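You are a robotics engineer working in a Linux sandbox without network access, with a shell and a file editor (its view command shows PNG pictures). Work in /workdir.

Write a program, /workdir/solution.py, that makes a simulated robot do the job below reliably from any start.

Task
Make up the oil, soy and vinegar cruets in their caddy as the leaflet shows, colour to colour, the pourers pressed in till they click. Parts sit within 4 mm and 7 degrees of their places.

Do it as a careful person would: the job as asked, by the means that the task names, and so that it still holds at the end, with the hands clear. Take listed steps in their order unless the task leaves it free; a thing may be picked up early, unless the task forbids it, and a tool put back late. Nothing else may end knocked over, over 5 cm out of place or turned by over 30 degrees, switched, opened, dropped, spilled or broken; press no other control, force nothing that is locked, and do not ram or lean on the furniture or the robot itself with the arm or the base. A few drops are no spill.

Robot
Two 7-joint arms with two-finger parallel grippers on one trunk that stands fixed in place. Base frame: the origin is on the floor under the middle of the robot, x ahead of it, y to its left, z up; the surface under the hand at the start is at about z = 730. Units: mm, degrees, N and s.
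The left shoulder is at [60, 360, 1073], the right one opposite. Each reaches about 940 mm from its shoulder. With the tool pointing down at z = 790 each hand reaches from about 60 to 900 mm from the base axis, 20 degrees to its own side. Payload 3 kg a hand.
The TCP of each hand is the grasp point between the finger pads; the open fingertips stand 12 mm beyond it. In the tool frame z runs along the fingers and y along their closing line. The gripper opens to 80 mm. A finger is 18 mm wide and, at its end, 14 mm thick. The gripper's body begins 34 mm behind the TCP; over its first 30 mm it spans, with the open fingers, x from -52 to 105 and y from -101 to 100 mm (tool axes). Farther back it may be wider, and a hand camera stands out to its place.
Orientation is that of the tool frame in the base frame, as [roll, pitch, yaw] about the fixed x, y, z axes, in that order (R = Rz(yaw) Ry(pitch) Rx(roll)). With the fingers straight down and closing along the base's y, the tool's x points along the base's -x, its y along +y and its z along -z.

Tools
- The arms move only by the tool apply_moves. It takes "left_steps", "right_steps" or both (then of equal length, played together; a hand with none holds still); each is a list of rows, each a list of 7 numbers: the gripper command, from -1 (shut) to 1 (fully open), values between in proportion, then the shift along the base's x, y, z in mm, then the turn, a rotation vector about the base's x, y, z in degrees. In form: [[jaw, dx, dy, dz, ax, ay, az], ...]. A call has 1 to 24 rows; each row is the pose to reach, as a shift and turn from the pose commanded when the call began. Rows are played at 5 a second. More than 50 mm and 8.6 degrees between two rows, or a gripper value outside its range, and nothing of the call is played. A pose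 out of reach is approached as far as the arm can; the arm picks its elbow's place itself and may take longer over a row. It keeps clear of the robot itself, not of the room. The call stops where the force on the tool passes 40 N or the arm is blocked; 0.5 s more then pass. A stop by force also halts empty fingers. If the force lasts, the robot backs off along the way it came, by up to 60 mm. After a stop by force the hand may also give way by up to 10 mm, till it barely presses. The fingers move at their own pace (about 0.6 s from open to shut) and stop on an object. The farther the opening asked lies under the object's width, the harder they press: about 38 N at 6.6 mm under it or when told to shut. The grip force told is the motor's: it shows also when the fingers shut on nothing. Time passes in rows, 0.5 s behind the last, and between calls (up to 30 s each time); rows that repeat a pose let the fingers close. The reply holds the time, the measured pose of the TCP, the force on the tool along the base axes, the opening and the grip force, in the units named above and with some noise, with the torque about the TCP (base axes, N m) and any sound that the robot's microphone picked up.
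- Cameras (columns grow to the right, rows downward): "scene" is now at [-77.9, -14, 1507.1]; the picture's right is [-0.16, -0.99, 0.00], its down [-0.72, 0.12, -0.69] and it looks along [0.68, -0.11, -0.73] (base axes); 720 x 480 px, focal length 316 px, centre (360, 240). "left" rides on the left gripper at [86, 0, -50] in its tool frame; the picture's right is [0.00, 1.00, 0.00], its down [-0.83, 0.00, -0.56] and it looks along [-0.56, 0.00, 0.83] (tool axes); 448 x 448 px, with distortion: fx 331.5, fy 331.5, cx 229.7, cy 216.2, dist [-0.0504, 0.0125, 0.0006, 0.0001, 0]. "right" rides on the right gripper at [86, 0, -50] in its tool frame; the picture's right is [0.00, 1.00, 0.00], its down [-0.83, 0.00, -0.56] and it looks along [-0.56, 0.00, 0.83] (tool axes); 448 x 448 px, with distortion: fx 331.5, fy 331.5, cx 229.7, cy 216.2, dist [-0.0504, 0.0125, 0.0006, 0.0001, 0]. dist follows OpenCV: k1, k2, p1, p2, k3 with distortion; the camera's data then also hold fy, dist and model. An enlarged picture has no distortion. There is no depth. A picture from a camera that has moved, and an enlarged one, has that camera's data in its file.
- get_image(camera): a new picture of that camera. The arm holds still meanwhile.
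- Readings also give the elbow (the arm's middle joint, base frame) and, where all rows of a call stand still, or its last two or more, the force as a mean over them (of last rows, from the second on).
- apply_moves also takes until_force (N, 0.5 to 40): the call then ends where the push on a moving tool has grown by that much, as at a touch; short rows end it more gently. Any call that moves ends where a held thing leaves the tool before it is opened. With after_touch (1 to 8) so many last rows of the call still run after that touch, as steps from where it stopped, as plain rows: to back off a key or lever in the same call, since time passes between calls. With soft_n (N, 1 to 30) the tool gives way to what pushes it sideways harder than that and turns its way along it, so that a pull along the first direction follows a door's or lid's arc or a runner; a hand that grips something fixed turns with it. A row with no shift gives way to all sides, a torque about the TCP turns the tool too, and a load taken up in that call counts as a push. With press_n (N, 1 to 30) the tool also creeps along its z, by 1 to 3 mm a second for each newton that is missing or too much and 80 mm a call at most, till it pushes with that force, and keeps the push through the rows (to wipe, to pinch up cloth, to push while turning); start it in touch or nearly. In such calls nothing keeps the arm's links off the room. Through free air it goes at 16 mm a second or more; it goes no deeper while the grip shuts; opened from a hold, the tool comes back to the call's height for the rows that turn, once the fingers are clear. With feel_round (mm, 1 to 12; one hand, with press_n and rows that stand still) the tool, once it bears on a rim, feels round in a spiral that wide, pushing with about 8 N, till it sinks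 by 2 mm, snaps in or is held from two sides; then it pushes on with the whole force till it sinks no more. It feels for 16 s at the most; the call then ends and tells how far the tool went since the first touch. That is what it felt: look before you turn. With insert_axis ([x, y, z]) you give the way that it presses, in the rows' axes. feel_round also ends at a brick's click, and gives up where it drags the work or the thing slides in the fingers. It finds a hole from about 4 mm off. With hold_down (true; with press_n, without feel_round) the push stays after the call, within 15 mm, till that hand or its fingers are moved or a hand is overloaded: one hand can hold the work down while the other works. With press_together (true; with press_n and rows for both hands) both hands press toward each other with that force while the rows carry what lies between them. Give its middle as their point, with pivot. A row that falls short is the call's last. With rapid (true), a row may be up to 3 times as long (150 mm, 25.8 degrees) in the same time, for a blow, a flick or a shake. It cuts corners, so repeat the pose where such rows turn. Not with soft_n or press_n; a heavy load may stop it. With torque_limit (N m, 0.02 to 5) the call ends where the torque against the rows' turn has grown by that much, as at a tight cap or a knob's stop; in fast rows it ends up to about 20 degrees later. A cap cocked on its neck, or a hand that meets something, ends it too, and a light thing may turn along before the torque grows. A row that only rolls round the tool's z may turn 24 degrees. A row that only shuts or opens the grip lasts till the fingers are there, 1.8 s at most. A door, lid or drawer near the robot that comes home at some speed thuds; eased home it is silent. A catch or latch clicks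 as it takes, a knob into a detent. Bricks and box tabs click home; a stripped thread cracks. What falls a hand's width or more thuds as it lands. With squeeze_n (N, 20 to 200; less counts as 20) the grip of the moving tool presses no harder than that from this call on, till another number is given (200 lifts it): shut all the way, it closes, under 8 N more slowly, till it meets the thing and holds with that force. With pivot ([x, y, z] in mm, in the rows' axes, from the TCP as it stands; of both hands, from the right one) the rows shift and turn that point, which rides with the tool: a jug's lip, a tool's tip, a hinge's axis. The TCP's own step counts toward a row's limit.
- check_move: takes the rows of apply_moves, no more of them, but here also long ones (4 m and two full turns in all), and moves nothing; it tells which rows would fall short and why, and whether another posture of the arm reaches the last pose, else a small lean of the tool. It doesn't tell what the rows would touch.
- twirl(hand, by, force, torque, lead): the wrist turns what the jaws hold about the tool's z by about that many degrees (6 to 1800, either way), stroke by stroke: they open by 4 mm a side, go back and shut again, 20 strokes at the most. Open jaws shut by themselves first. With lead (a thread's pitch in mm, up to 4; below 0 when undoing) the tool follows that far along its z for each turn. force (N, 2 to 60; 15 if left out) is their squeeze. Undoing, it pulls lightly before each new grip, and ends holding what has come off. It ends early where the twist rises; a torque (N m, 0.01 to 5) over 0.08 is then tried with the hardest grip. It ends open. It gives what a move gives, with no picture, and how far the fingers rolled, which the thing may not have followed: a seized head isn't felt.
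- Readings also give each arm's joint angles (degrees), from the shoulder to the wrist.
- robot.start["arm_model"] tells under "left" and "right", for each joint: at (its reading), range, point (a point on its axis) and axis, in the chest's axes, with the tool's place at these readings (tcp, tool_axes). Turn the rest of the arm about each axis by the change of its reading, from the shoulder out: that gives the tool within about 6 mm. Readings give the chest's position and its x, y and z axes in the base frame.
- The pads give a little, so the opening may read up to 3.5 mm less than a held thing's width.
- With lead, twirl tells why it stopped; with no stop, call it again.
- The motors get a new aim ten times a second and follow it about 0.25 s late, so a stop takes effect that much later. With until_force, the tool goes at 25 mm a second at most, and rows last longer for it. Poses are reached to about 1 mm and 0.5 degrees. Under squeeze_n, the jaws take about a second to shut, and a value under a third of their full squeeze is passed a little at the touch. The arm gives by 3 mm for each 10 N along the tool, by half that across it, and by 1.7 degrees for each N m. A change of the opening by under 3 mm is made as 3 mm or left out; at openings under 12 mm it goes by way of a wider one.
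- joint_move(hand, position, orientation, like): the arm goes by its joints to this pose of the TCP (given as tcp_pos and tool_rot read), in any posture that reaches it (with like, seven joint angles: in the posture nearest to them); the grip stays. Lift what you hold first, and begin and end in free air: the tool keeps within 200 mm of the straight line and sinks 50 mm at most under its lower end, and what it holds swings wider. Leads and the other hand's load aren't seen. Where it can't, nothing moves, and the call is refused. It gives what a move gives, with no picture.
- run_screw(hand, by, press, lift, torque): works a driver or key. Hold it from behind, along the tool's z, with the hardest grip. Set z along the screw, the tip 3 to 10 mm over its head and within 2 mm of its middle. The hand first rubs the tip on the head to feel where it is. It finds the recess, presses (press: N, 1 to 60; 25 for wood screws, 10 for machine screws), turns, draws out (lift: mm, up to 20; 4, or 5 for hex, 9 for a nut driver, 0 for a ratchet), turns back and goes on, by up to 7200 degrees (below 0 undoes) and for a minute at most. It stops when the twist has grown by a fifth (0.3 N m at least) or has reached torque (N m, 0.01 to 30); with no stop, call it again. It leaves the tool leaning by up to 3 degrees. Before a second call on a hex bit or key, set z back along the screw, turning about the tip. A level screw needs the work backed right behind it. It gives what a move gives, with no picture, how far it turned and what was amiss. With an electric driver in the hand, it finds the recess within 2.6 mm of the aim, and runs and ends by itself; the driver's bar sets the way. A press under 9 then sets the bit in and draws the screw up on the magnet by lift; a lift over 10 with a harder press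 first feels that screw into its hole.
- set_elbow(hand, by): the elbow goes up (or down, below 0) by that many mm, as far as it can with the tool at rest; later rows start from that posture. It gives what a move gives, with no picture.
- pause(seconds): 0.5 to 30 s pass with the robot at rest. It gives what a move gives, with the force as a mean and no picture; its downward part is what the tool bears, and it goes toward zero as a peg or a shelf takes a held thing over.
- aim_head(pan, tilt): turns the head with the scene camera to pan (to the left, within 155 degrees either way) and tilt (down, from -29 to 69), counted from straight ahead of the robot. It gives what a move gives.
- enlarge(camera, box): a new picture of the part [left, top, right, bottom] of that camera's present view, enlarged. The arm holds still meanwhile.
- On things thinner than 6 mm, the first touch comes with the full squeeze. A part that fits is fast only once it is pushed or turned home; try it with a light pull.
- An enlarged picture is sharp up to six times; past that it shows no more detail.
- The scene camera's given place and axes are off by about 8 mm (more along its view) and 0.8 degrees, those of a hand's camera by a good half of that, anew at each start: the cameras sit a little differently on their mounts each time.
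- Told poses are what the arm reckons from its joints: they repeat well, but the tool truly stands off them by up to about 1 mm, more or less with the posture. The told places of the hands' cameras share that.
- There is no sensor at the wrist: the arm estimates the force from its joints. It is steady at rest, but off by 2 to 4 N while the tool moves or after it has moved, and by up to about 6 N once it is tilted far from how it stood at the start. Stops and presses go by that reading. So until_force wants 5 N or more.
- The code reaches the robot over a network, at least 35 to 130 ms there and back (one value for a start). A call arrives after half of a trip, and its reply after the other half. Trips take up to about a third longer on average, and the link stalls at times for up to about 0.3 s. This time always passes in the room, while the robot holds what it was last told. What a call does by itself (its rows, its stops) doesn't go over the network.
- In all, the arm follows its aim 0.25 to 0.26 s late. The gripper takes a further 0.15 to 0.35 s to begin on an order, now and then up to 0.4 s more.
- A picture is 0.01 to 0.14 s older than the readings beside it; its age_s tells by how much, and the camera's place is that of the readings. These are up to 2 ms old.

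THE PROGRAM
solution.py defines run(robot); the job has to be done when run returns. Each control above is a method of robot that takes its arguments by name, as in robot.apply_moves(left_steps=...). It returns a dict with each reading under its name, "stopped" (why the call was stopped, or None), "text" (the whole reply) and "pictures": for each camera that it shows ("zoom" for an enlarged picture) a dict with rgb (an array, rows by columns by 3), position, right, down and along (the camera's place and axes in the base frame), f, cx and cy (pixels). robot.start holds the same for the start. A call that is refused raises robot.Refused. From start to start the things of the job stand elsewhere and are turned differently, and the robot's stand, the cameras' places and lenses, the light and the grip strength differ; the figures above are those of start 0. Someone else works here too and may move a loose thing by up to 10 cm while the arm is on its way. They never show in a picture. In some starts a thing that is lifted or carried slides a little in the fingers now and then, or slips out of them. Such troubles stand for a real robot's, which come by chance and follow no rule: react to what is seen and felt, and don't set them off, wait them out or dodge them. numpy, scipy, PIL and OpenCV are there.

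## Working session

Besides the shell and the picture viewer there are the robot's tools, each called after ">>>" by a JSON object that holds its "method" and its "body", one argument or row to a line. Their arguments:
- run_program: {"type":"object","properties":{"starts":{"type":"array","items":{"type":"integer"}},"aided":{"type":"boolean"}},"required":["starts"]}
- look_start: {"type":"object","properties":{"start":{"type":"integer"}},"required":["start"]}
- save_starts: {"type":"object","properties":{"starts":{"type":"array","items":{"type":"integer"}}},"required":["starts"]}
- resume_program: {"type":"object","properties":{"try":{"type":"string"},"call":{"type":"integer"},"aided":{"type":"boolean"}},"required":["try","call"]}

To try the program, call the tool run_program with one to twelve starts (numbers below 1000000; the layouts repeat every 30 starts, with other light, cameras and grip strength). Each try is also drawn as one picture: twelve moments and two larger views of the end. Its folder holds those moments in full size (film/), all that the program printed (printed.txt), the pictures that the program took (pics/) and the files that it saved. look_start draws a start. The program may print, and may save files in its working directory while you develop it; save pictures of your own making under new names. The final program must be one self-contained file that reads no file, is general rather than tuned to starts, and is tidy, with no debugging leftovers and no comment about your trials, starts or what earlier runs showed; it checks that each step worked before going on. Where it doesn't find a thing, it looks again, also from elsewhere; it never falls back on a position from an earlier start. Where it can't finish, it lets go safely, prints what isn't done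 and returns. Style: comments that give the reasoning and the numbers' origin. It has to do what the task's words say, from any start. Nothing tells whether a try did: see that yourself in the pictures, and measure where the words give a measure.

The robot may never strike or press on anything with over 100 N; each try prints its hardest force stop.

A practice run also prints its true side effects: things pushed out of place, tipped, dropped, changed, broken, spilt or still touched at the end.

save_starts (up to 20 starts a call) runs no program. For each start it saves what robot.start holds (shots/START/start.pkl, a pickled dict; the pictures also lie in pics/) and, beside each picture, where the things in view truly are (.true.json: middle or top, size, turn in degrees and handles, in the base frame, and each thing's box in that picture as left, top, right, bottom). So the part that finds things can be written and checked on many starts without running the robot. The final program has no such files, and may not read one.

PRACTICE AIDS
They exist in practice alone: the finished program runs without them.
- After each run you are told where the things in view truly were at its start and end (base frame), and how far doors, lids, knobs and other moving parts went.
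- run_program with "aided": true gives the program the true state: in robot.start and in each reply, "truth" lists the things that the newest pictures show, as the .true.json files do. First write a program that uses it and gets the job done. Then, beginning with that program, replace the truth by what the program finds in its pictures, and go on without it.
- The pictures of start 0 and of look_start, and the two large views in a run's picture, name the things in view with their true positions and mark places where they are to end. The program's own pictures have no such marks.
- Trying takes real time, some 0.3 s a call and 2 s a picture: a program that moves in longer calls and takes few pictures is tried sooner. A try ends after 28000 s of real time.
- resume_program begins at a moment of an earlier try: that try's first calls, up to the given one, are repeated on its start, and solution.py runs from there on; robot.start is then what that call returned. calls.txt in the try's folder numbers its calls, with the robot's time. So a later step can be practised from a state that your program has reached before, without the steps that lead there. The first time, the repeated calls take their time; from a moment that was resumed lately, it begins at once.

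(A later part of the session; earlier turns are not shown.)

View /tmp/m.png

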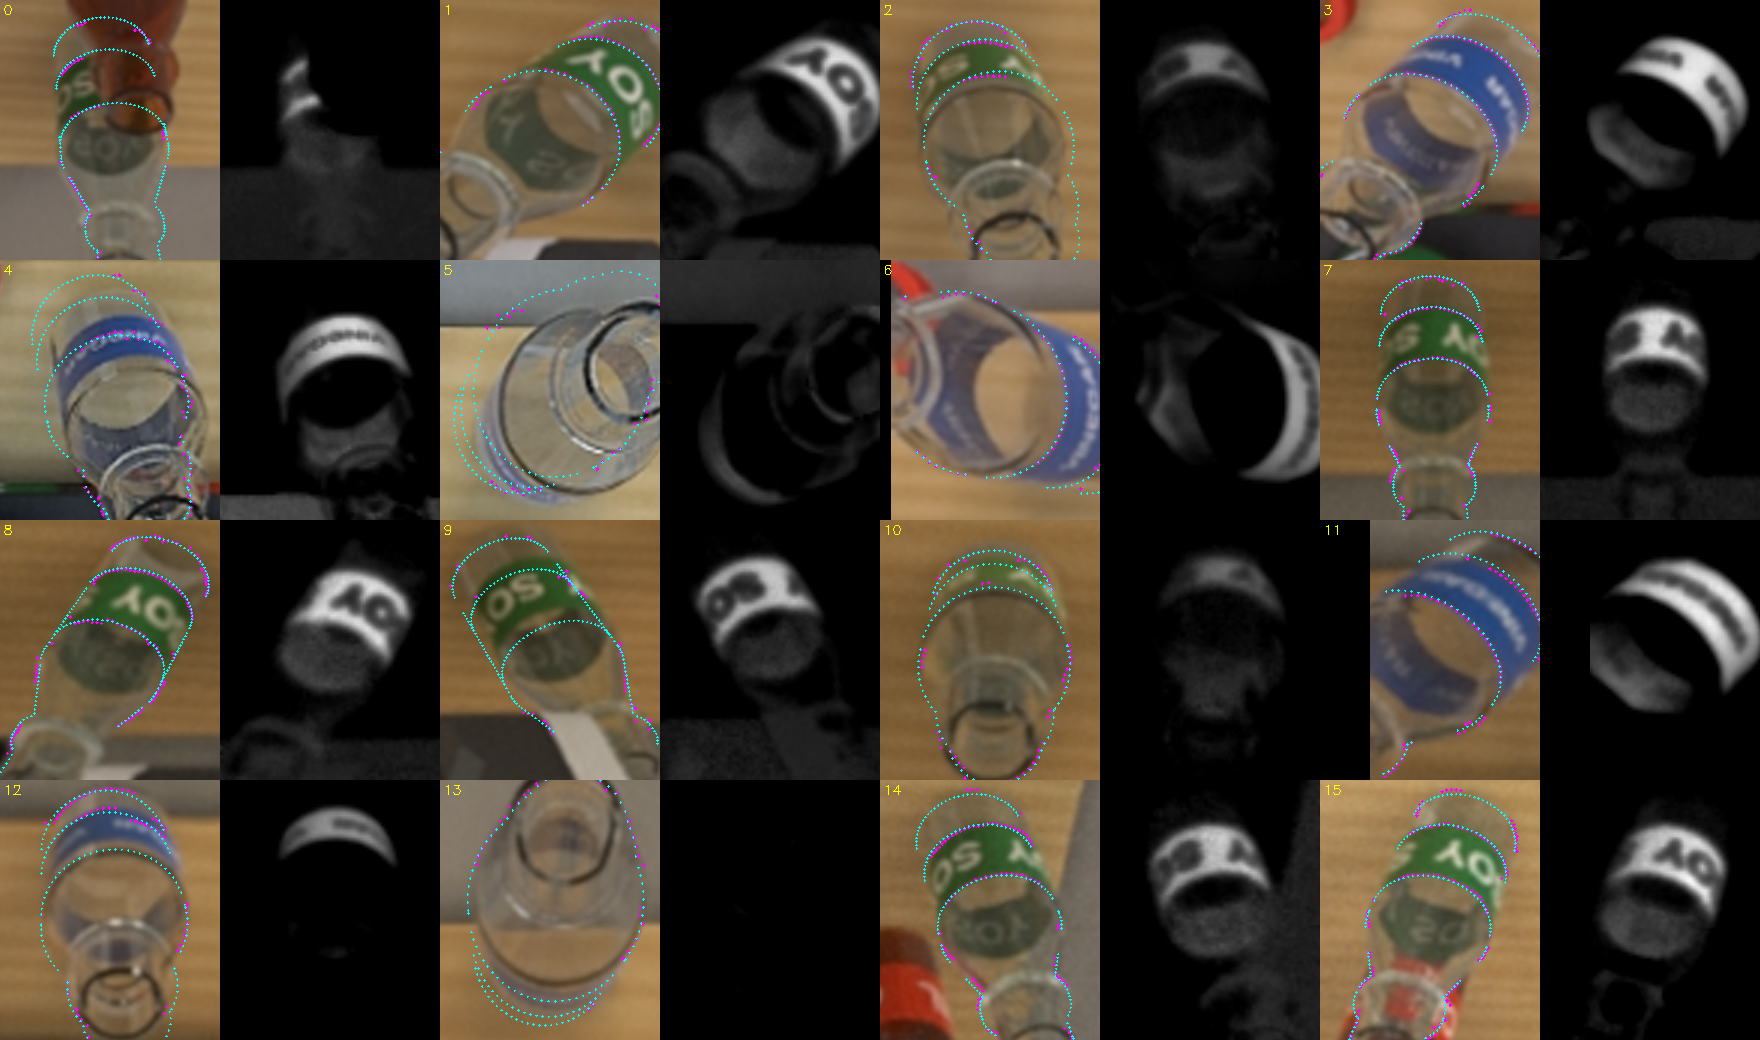

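```bash
cd /workdir && ls -la . dev dev/src runs | head -120
```

```text
.:
total 44
drwxr-xr-x  7 agent agent 4096 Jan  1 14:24 .
drwxr-xr-x 22 root  root  4096 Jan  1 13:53 ..
drwxr-xr-x  3 agent agent 4096 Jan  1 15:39 dev
drwxr-xr-x  2 agent agent 4096 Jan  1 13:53 pics
drwxr-xr-x 19 agent agent 4096 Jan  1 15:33 runs
drwxr-xr-x 32 agent agent 4096 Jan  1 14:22 shots
-rw-r--r--  1 agent agent 4237 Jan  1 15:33 solution.py
drwxr-xr-x  3 agent agent 4096 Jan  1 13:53 start0
-rw-r--r--  1 agent agent  619 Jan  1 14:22 tab.py

dev:
total 56
drwxr-xr-x 3 agent agent 4096 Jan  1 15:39 .
drwxr-xr-x 7 agent agent 4096 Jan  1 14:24 ..
-rw-r--r-- 1 agent agent 1753 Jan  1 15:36 dv.py
-rw-r--r-- 1 agent agent 1310 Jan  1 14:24 e1.py
-rw-r--r-- 1 agent agent 1738 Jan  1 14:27 e2.py
-rw-r--r-- 1 agent agent  813 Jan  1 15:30 e3.py
-rw-r--r-- 1 agent agent 1257 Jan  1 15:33 e4.py
-rw-r--r-- 1 agent agent 2980 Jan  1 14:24 explib.py
-rw-r--r-- 1 agent agent 5633 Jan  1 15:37 geom.py
-rw-r--r-- 1 agent agent  763 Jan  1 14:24 mont.py
-rw-r--r-- 1 agent agent 1796 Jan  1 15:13 rect.py
drwxr-xr-x 2 agent agent 4096 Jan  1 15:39 src
-rw-r--r-- 1 agent agent 1952 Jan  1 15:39 t_find.py

dev/src:
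total 40
drwxr-xr-x 2 agent agent  4096 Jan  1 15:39 .
drwxr-xr-x 3 agent agent  4096 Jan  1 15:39 ..
-rw-r--r-- 1 agent agent  6760 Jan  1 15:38 a_shapes.py
-rw-r--r-- 1 agent agent 11225 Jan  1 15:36 b_view.py
-rw-r--r-- 1 agent agent  9063 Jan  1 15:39 c_find.py

runs:
total 76
drwxr-xr-x 19 agent agent 4096 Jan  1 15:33 .
drwxr-xr-x  7 agent agent 4096 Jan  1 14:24 ..
drwxr-xr-x  3 agent agent 4096 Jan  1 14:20 002_start1
drwxr-xr-x  4 agent agent 4096 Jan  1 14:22 004_start0
drwxr-xr-x  4 agent agent 4096 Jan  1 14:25 005_start0
drwxr-xr-x  4 agent agent 4096 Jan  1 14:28 006_start0
drwxr-xr-x  4 agent agent 4096 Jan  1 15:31 007_start0
drwxr-xr-x  4 agent agent 4096 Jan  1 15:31 007_start1
drwxr-xr-x  4 agent agent 4096 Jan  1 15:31 007_start10
drwxr-xr-x  4 agent agent 4096 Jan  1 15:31 007_start11
drwxr-xr-x  4 agent agent 4096 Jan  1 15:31 007_start2
drwxr-xr-x  4 agent agent 4096 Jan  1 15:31 007_start3
drwxr-xr-x  4 agent agent 4096 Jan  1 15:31 007_start4
drwxr-xr-x  4 agent agent 4096 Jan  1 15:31 007_start5
drwxr-xr-x  4 agent agent 4096 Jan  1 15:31 007_start6
drwxr-xr-x  4 agent agent 4096 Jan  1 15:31 007_start7
drwxr-xr-x  4 agent agent 4096 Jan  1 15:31 007_start8
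drwxr-xr-x  4 agent agent 4096 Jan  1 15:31 007_start9
drwxr-xr-x  4 agent agent 4096 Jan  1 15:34 008_start8
```

```bash
cd /workdir && cat dev/src/a_shapes.py dev/src/b_view.py
```

```text
import cv2
import numpy as np
from scipy.spatial.transform import Rotation

UP = np.array([0.0, 0.0, 1.0])
DOWN = np.diag([-1.0, 1.0, -1.0])    # tool axes with the fingers down and the camera facing ahead
TABLE = 730.0                        # height of the table top


def unit(v):
    return v / np.maximum(np.linalg.norm(v, axis=-1, keepdims=True), 1e-12)


def turn(vector):
    """Rotation matrix of a rotation vector in degrees."""
    return Rotation.from_rotvec(vector, degrees=True).as_matrix()


def turn_of(matrix):
    return Rotation.from_matrix(matrix).as_rotvec(degrees=True)


def heading(yaw):
    yaw = np.radians(yaw)
    return np.stack([np.cos(yaw), np.sin(yaw), 0 * yaw], -1)


def angle(a, b):
    return np.degrees(np.arccos(np.clip(np.sum(unit(a) * unit(b), -1), -1, 1)))


def across(axis):
    """Two unit vectors square to the axis and to each other."""
    a = unit(np.cross(axis, UP if abs(axis[2]) < 0.9 else [1.0, 0, 0]))
    return a, np.cross(axis, a)


# ---------------------------------------------------------------- the kit

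CLEAR, GLASS, WHITE, STEEL, BLACK, COLOUR = range(6)    # paints, the most telling one last


class Shape:
    """A turned part, as corners (radius, height over its foot, paint of the next stretch)."""

    def __init__(self, name, *corners):
        self.name = name
        self.r, self.h, paint = np.array(corners, float).T
        self.paint = paint[:-1].astype(int)
        self.length, self.radius = self.h.max(), self.r.max()
        rise = np.diff(self.h)
        self.rise = np.where(abs(rise) < 1e-3, 1e-3, rise)    # a flat face is a very blunt cone
        self.slope = np.diff(self.r) / self.rise


# Outlines measured by fitting enlarged hand-camera pictures taken from many sides.
CRUET = Shape('cruet', (0, 0, GLASS), (23.5, 0, GLASS), (26, 2.5, GLASS), (26, 28, COLOUR), (26, 66, GLASS),
              (26, 74, GLASS), (13.2, 109, GLASS), (13.2, 115.5, GLASS), (17.5, 115.5, GLASS), (17.5, 119, GLASS),
              (13.2, 119, GLASS), (13.2, 139, GLASS), (12, 140, GLASS), (0, 140, GLASS))
RING = Shape('ring', (14.1, 1.3, COLOUR), (15.4, 0, COLOUR), (19.8, 0, COLOUR), (20.45, 0.65, COLOUR),
             (20.45, 11.35, COLOUR), (19.8, 12, COLOUR), (15.4, 12, COLOUR), (14.1, 10.7, COLOUR), (14.1, 1.3, COLOUR))
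POURER = Shape('pourer', (0, 0, BLACK), (7.2, 0, BLACK), (9.2, 2.8, BLACK), (9.2, 18, COLOUR), (15.7, 18, COLOUR),
               (16.35, 18.7, COLOUR), (16.35, 29.3, COLOUR), (15.7, 30, COLOUR), (4.4, 30, STEEL), (4.4, 62, STEEL),
               (2.8, 64, STEEL), (0, 64, STEEL))
CAP = Shape('cap', (0, 0, BLACK), (7.9, 0, BLACK), (8.47, 0.6, BLACK), (8.47, 28.9, BLACK), (6.4, 31, BLACK),
            (0, 31, BLACK))
WELL = Shape('well', (33, 10, CLEAR), (33, 21.4, COLOUR), (33, 35, STEEL), (33, 38, STEEL), (31, 40, STEEL),
             (29.2, 40, STEEL), (26.7, 37.6, BLACK), (26.7, 10, BLACK), (0, 10, BLACK))
SLEEVE = Shape('sleeve', (15, 0, WHITE), (15, 19, WHITE), (10, 19, WHITE), (10, 0, WHITE))
PEG = Shape('peg', (4, 0, WHITE), (4, 12, WHITE), (0, 12, WHITE))


class Thing:
    """A shape at a place: foot is the middle of its lower end, axis points to its upper end."""

    def __init__(self, shape, colour, foot, axis=UP):
        self.shape, self.colour = shape, colour
        self.foot, self.axis = np.array(foot, float), unit(np.array(axis, float))

    def __str__(self):
        return f'{self.colour} {self.shape.name}'

    def at(self, height):
        return self.foot + np.multiply.outer(height, self.axis)

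    @property
    def middle(self):
        return self.at(self.shape.length / 2)

    @property
    def tilt(self):
        return angle(self.axis, UP)

    def moved(self, shift=0.0, rotation=np.eye(3)):
        return Thing(self.shape, self.colour, rotation @ self.foot + shift, rotation @ self.axis)

    def cast(self, eye, rays):
        """Distance along each unit ray to the first hit (inf for a miss) and the paint there."""
        s = self.shape
        height, climb = (eye - self.foot) @ self.axis, (rays @ self.axis)[:, None]
        out, drift = eye - self.foot - height * self.axis, rays - climb * self.axis
        radius, growth = s.r[:-1] + s.slope * (height - s.h[:-1]), s.slope * climb
        a = (drift ** 2).sum(1)[:, None] - growth ** 2 + 1e-12
        b = (drift @ out)[:, None] - radius * growth
        square = b * b - a * (out @ out - radius ** 2)
        root = np.sqrt(np.maximum(square, 0))
        best = np.full(a.shape, np.inf)
        for t in ((root - b) / a, (-root - b) / a):
            share = (height + t * climb - s.h[:-1]) / s.rise
            best = np.where((square > 0) & (share >= 0) & (share <= 1) & (t > 0) & (t < best), t, best)
        far = best.min(1)
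        return far, np.where(np.isfinite(far), s.paint[best.argmin(1)], CLEAR)

    def outline(self, eye, spacing):
        """Points where the eye sees two paints meet, with the direction across the sight line
        that leaves the more telling paint, that paint and the other one."""
        s = self.shape
        a, b = across(self.axis)
        points, tangents = [], []
        for r, h in set(zip(s.r, s.h)):
            count = int(2 * np.pi * r / spacing)
            phi = (np.arange(count)[:, None] + 0.5) * 2 * np.pi / max(count, 1)
            points.append(self.at(h) + r * (np.cos(phi) * a + np.sin(phi) * b))
            tangents.append(np.cos(phi) * b - np.sin(phi) * a)
        local = np.array([a, b, self.axis]) @ (eye - self.foot)
        for r, h, rise, slope in zip(s.r, s.h, s.rise, s.slope):    # the two grazing lines of each cone
            grazing = (r + slope * (local[2] - h)) / max(np.hypot(*local[:2]), 1e-6)
            count = int(abs(rise) / spacing)
            if count and abs(grazing) < 1:
                up = (np.arange(count) + 0.5) * rise / count
                for phi in np.arctan2(local[1], local[0]) + np.array([-1, 1]) * np.arccos(grazing):
                    side = np.cos(phi) * a + np.sin(phi) * b
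                    points.append(self.at(h + up) + np.outer(r + slope * up, side))
                    tangents.append(np.tile(self.axis + slope * side, (count, 1)))
        points = np.vstack(points)
        normals = unit(np.cross(points - eye, np.vstack(tangents)))
        reach = np.linalg.norm(points - eye, axis=1)
        far, paint = self.cast(eye, unit(np.vstack([points - 0.04 * normals, points + 0.04 * normals]) - eye))
        (near, beyond), (one, other) = far.reshape(2, -1), paint.reshape(2, -1)
        keep = (one != other) & (abs(np.minimum(near, beyond) - reach) < 2.0)
        normals = np.where((one > other)[:, None], normals, -normals)
        return points[keep], normals[keep], np.maximum(one, other)[keep], np.minimum(one, other)[keep]


# ---------------------------------------------------------------- pictures

def finger_boxes(width):
    """The fingers as boxes (lower and upper corner, tool frame), measured with the other hand's camera."""
    boxes = []
    for inner, outer, half, back, front in ((0, 15, 9, -8, 12), (6, 21, 10, -15, -6), (11, 26.5, 10.5, -36, -14)):
        boxes.append([[-half, width / 2 + inner, back], [half, width / 2 + outer, front]])
        boxes.append([[-half, -width / 2 - outer, back], [half, -width / 2 - inner, front]])
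    return np.array(boxes, float)


class Mount:
    """How a hand camera sits off its told place: a shift and a turn, in the camera's axes."""

    def __init__(self):
        self.shift, self.turn = np.zeros(3), np.zeros(3)


class View:
    """An undistorted picture, with the pose and opening of the hand that took it."""

    def __init__(self, picture, mount, tcp, tool, width, held=None):
        self.mount, self.tcp, self.tool, self.width, self.held = mount, tcp, tool, width, held
        self.f, self.centre = picture['f'], np.array([picture['cx'], picture['cy']]) - 0.5
        self.told_eye = np.array(picture['position'], float)
        self.told_axes = Rotation.from_matrix([picture[k] for k in ('right', 'down', 'along')]).as_matrix()
        rgb = np.ascontiguousarray(picture['rgb'], np.uint8)
        if 'dist' in picture:
            lens = np.array([[self.f, 0, self.centre[0]], [0, picture['fy'], self.centre[1]], [0, 0, 1]])
            plain = lens.copy()
            plain[1, 1] = self.f
            maps = cv2.initUndistortRectifyMap(lens, np.array(picture['dist'], float), None, plain,
                                               rgb.shape[1::-1], cv2.CV_32FC1)
            rgb = cv2.remap(rgb, *maps, cv2.INTER_CUBIC, borderMode=cv2.BORDER_REPLICATE)
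        self.rgb = rgb
        self.size = np.array(rgb.shape[1::-1])

    @property
    def eye(self):
        return self.told_eye + self.mount.shift @ self.told_axes

    @property
    def axes(self):
        return turn(self.mount.turn).T @ self.told_axes

    def project(self, points):
        local = (points - self.eye) @ self.axes.T
        return self.centre + self.f * local[..., :2] / np.maximum(local[..., 2:], 1.0)

    def rays(self, pixels):
        flat = (pixels - self.centre) / self.f
        return unit(np.concatenate([flat, np.ones_like(flat[..., :1])], -1) @ self.axes)

    def on_level(self, pixels, z):
        rays = self.rays(pixels)
        return self.eye + rays * (z - self.eye[2]) / np.minimum(rays[..., 2:], -1e-3)

    def scale(self, point):
        """Millimetres a pixel, at the point."""
        return max((point - self.eye) @ self.axes[2], 1.0) / self.f

    def sample(self, image, pixels):
        shape = pixels.shape[:-1]
        flat = pixels.reshape(shape[0], -1, 2).astype(np.float32)
        values = cv2.remap(image, flat, None, cv2.INTER_LINEAR, borderMode=cv2.BORDER_REPLICATE)
        return values.reshape(shape + image.shape[2:])

    def shows(self, points, things=(), margin=2.0):
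        """Which points are in the frame and hidden neither by the fingers nor by one of the things."""
        eye = self.eye
        pixels = self.project(points)
        seen = ((pixels > 3) & (pixels < self.size - 4)).all(1)
        reach = np.linalg.norm(points - eye, axis=1)
        rays = (points - eye) / reach[:, None]
        start, slopes = (eye - self.tcp) @ self.tool, rays @ self.tool + 1e-9
        for low, high in finger_boxes(self.width):
            ends = (np.array([low - margin, high + margin]) - start)[:, None] / slopes
            enter, leave = ends.min(0).max(1), ends.max(0).min(1)
            seen &= (enter > leave) | (enter > reach)
        for thing in things:
            offset = thing.middle - eye
            if (np.linalg.norm(np.cross(rays, offset), axis=1) < thing.shape.radius + thing.shape.length / 2).any():
                seen &= thing.cast(eye, rays)[0] > reach - 1.0
        return seen


def tint(rgb, colour):
    """How far pixels lean to a paint, as log ratios, which shade and exposure leave alone.
    Over 0.5 is that colour; bamboo, grey and black stay under 0.15."""
    r, g, b = np.moveaxis(np.log(rgb + 10.0), -1, 0)
    if colour == 'red':
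        return 1.1 * (r - g) - 0.2 * np.maximum(g - b, 0) - 0.22
    if colour == 'green':
        return 1.5 * np.minimum(g - r, g - b + 0.15)
    return np.minimum(b - r - 0.1, 2 * (b - g))


def contrast(inner, outer, paint, other, colour):
    """0 to 1: how much the colours on the two sides of an edge look like the two paints."""
    darker = np.log((outer.max(-1) + 8.0) / (inner.max(-1) + 8.0))
    paint, other = (p.reshape((-1,) + (1,) * (darker.ndim - 1)) for p in (paint, other))
    score = np.linalg.norm(outer - inner, axis=-1) / (0.25 * np.linalg.norm(outer + inner, axis=-1) / 2 + 8.0)
    score = np.where(paint == BLACK, (darker - 0.15) / 0.5, score)
    if colour != 'black':
        within, without = tint(inner, colour), tint(outer, colour)
        lean = np.minimum(within - without, within) / 0.35
        # Through the glass the label's far side shows dimmer, and the oil's glass is itself reddish.
        lean = np.where(other == GLASS, np.minimum(within / 0.35, np.maximum(lean, -darker / 0.4)), lean)
        score = np.where(paint == COLOUR, lean, score)
    return np.clip(score, 0, 1)


def find_edges(view, thing, reach, others=()):
    """Looks across the thing's outline, up to reach mm either way, for the picture's own edges.
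    Gives the outline's points and normals, the offsets found (mm), their weights and the paints."""
    scale = view.scale(thing.middle)
    points, normals, paint, other = thing.outline(view.eye, max(thing.shape.radius / 12, 1.2 * scale))
    if len(points):
        keep = view.shows(points, others)
        points, normals, paint, other = points[keep], normals[keep], paint[keep], other[keep]
    if not len(points):
        return points, normals, np.zeros(0), np.zeros(0), paint
    step = max(0.5 * scale, reach / 24)
    side = max(2, int(round(max(1.5 * scale, 0.4) / step)))    # the paints are read just past the blur
    count = int(np.ceil(reach / step))
    offsets = np.arange(-count - side, count + side + 1) * step
    along = np.cross(normals, unit(points - view.eye)) * max(0.6 * scale, 0.25)
    line = points[:, None] + offsets[:, None] * normals[:, None]
    image = cv2.GaussianBlur(view.rgb.astype(np.float32), (0, 0), max(0.5, 0.6 * step / scale))
    colours = sum(view.sample(image, view.project(line + k * along[:, None])) for k in (-1, 0, 1)) / 3
    fits = contrast(colours[:, :-2 * side], colours[:, 2 * side:], paint, other, thing.colour)
    sharp = np.linalg.norm(colours[:, 2:] - colours[:, :-2], axis=-1)[:, side - 1:colours.shape[1] - side - 1]
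    offsets = offsets[side:-side]
    rows = np.arange(len(points))
    peak = np.pad((sharp[:, 1:-1] >= sharp[:, :-2]) & (sharp[:, 1:-1] >= sharp[:, 2:]), ((0, 0), (1, 1)))
    merit = peak * fits * sharp ** 0.3 * np.exp(-(offsets / reach) ** 2)
    best = np.clip(merit.argmax(1), 1, len(offsets) - 2)
    before, top, after = (sharp[rows, best + k] for k in (-1, 0, 1))
    between = np.clip(0.5 * (after - before) / np.maximum(2 * top - before - after, 1e-6), -0.5, 0.5)
    return points, normals, offsets[best] + between * step, fits[rows, best] * peak[rows, best], paint


TRUST = np.array([0, 0.3, 0.5, 0.3, 1.0, 1.0])    # by paint: glass and steel mirror their surroundings


def fit(things, views, reaches=(4, 2, 1), others=(), priors=None, mount=None, slack=0.3):
    """Moves the things, and the camera's mount if given, till their outlines lie on the views' edges.
    priors holds, for each thing, rows (direction, lever, target, sigma) that draw its point at height
    lever to target along direction. Each view may slide by about slack mm, as told poses do.
    Gives for each thing the share of its outline that was found."""
    first_view = 6 * len(things) + 6
    slides = np.zeros((len(views), 3))
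    total = first_view + slides.size
    for reach in np.repeat(reaches, 2):
        blocks = []
        for v, view in enumerate(views):
            for t, thing in enumerate(things):
                hiding = [*others, *things[:t], *things[t + 1:], *([view.held] if view.held else [])]
                scale = view.scale(thing.middle)
                points, normals, offsets, weights, paint = find_edges(
                    view, thing.moved(slides[v]), max(reach, 1.5 * scale), hiding)
                rows = np.zeros((len(points), total))
                rows[:, 6 * t:6 * t + 6] = np.hstack([normals, np.cross(points - thing.middle, normals)])
                rows[:, first_view + 3 * v:first_view + 3 * v + 3] = normals
                if view.mount is mount:
                    rows[:, first_view - 6:first_view] = -np.hstack(
                        [normals @ view.axes.T, np.cross(points - view.eye, normals) @ view.axes.T])
                sigma = np.full(len(points), 0.25 + 0.6 * scale)
                blocks.append((rows, offsets, weights, TRUST[paint], sigma, np.full(len(points), t)))
        rows, offsets, weights, trust, sigma, owner = (np.concatenate(part) for part in zip(*blocks))
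        # Light damping keeps what the outlines leave open; a mount is off by some 4 mm and 0.4 degrees.
        damping = np.r_[np.tile([0.02] * 3 + [12.0] * 3, len(things)), [1 / 4 ** 2] * 3, [np.radians(0.4) ** -2] * 3,
                        np.full(slides.size, slack ** -2)]
        matrix, vector = np.diag(damping), np.zeros(total)
        vector[first_view:] = -damping[first_view:] * slides.ravel()
        if mount:
            vector[first_view - 6:first_view] = -damping[first_view - 6:first_view] * np.r_[
                mount.shift, np.radians(mount.turn)]
        for t, thing in enumerate(things):
            for direction, lever, target, spread in (priors[t] if priors else ()):
                row = np.zeros(total)
                row[6 * t:6 * t + 6] = np.r_[direction, np.cross(thing.at(lever) - thing.middle, direction)]
                matrix += np.outer(row, row) / spread ** 2
                vector += row * (target - thing.at(lever) @ direction) / spread ** 2
        change = np.zeros(total)
        for share in (1.0, 0.5, 0.3, 0.2):
            agree = 1 / (1 + ((offsets - rows @ change) / np.maximum(share * reach, 0.8 * sigma)) ** 2) ** 2
            weighted = rows.T * (weights * trust * agree / sigma ** 2)
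            change = np.linalg.solve(matrix + weighted @ rows, vector + weighted @ offsets)
        for t, thing in enumerate(things):
            middle = thing.middle + change[6 * t:6 * t + 3]
            thing.axis = turn(np.degrees(change[6 * t + 3:6 * t + 6])) @ thing.axis
            thing.foot = middle - thing.axis * thing.shape.length / 2
        slides += change[first_view:].reshape(-1, 3)
        if mount:
            mount.shift = mount.shift + change[first_view - 6:first_view - 3]
            mount.turn = mount.turn + np.degrees(change[first_view - 3:first_view])
    found = weights * trust * (abs(offsets - rows @ change) < 1.5 * sigma)
    return [found[owner == t].sum() / max(trust[owner == t].sum(), 15.0) for t in range(len(things))]
```

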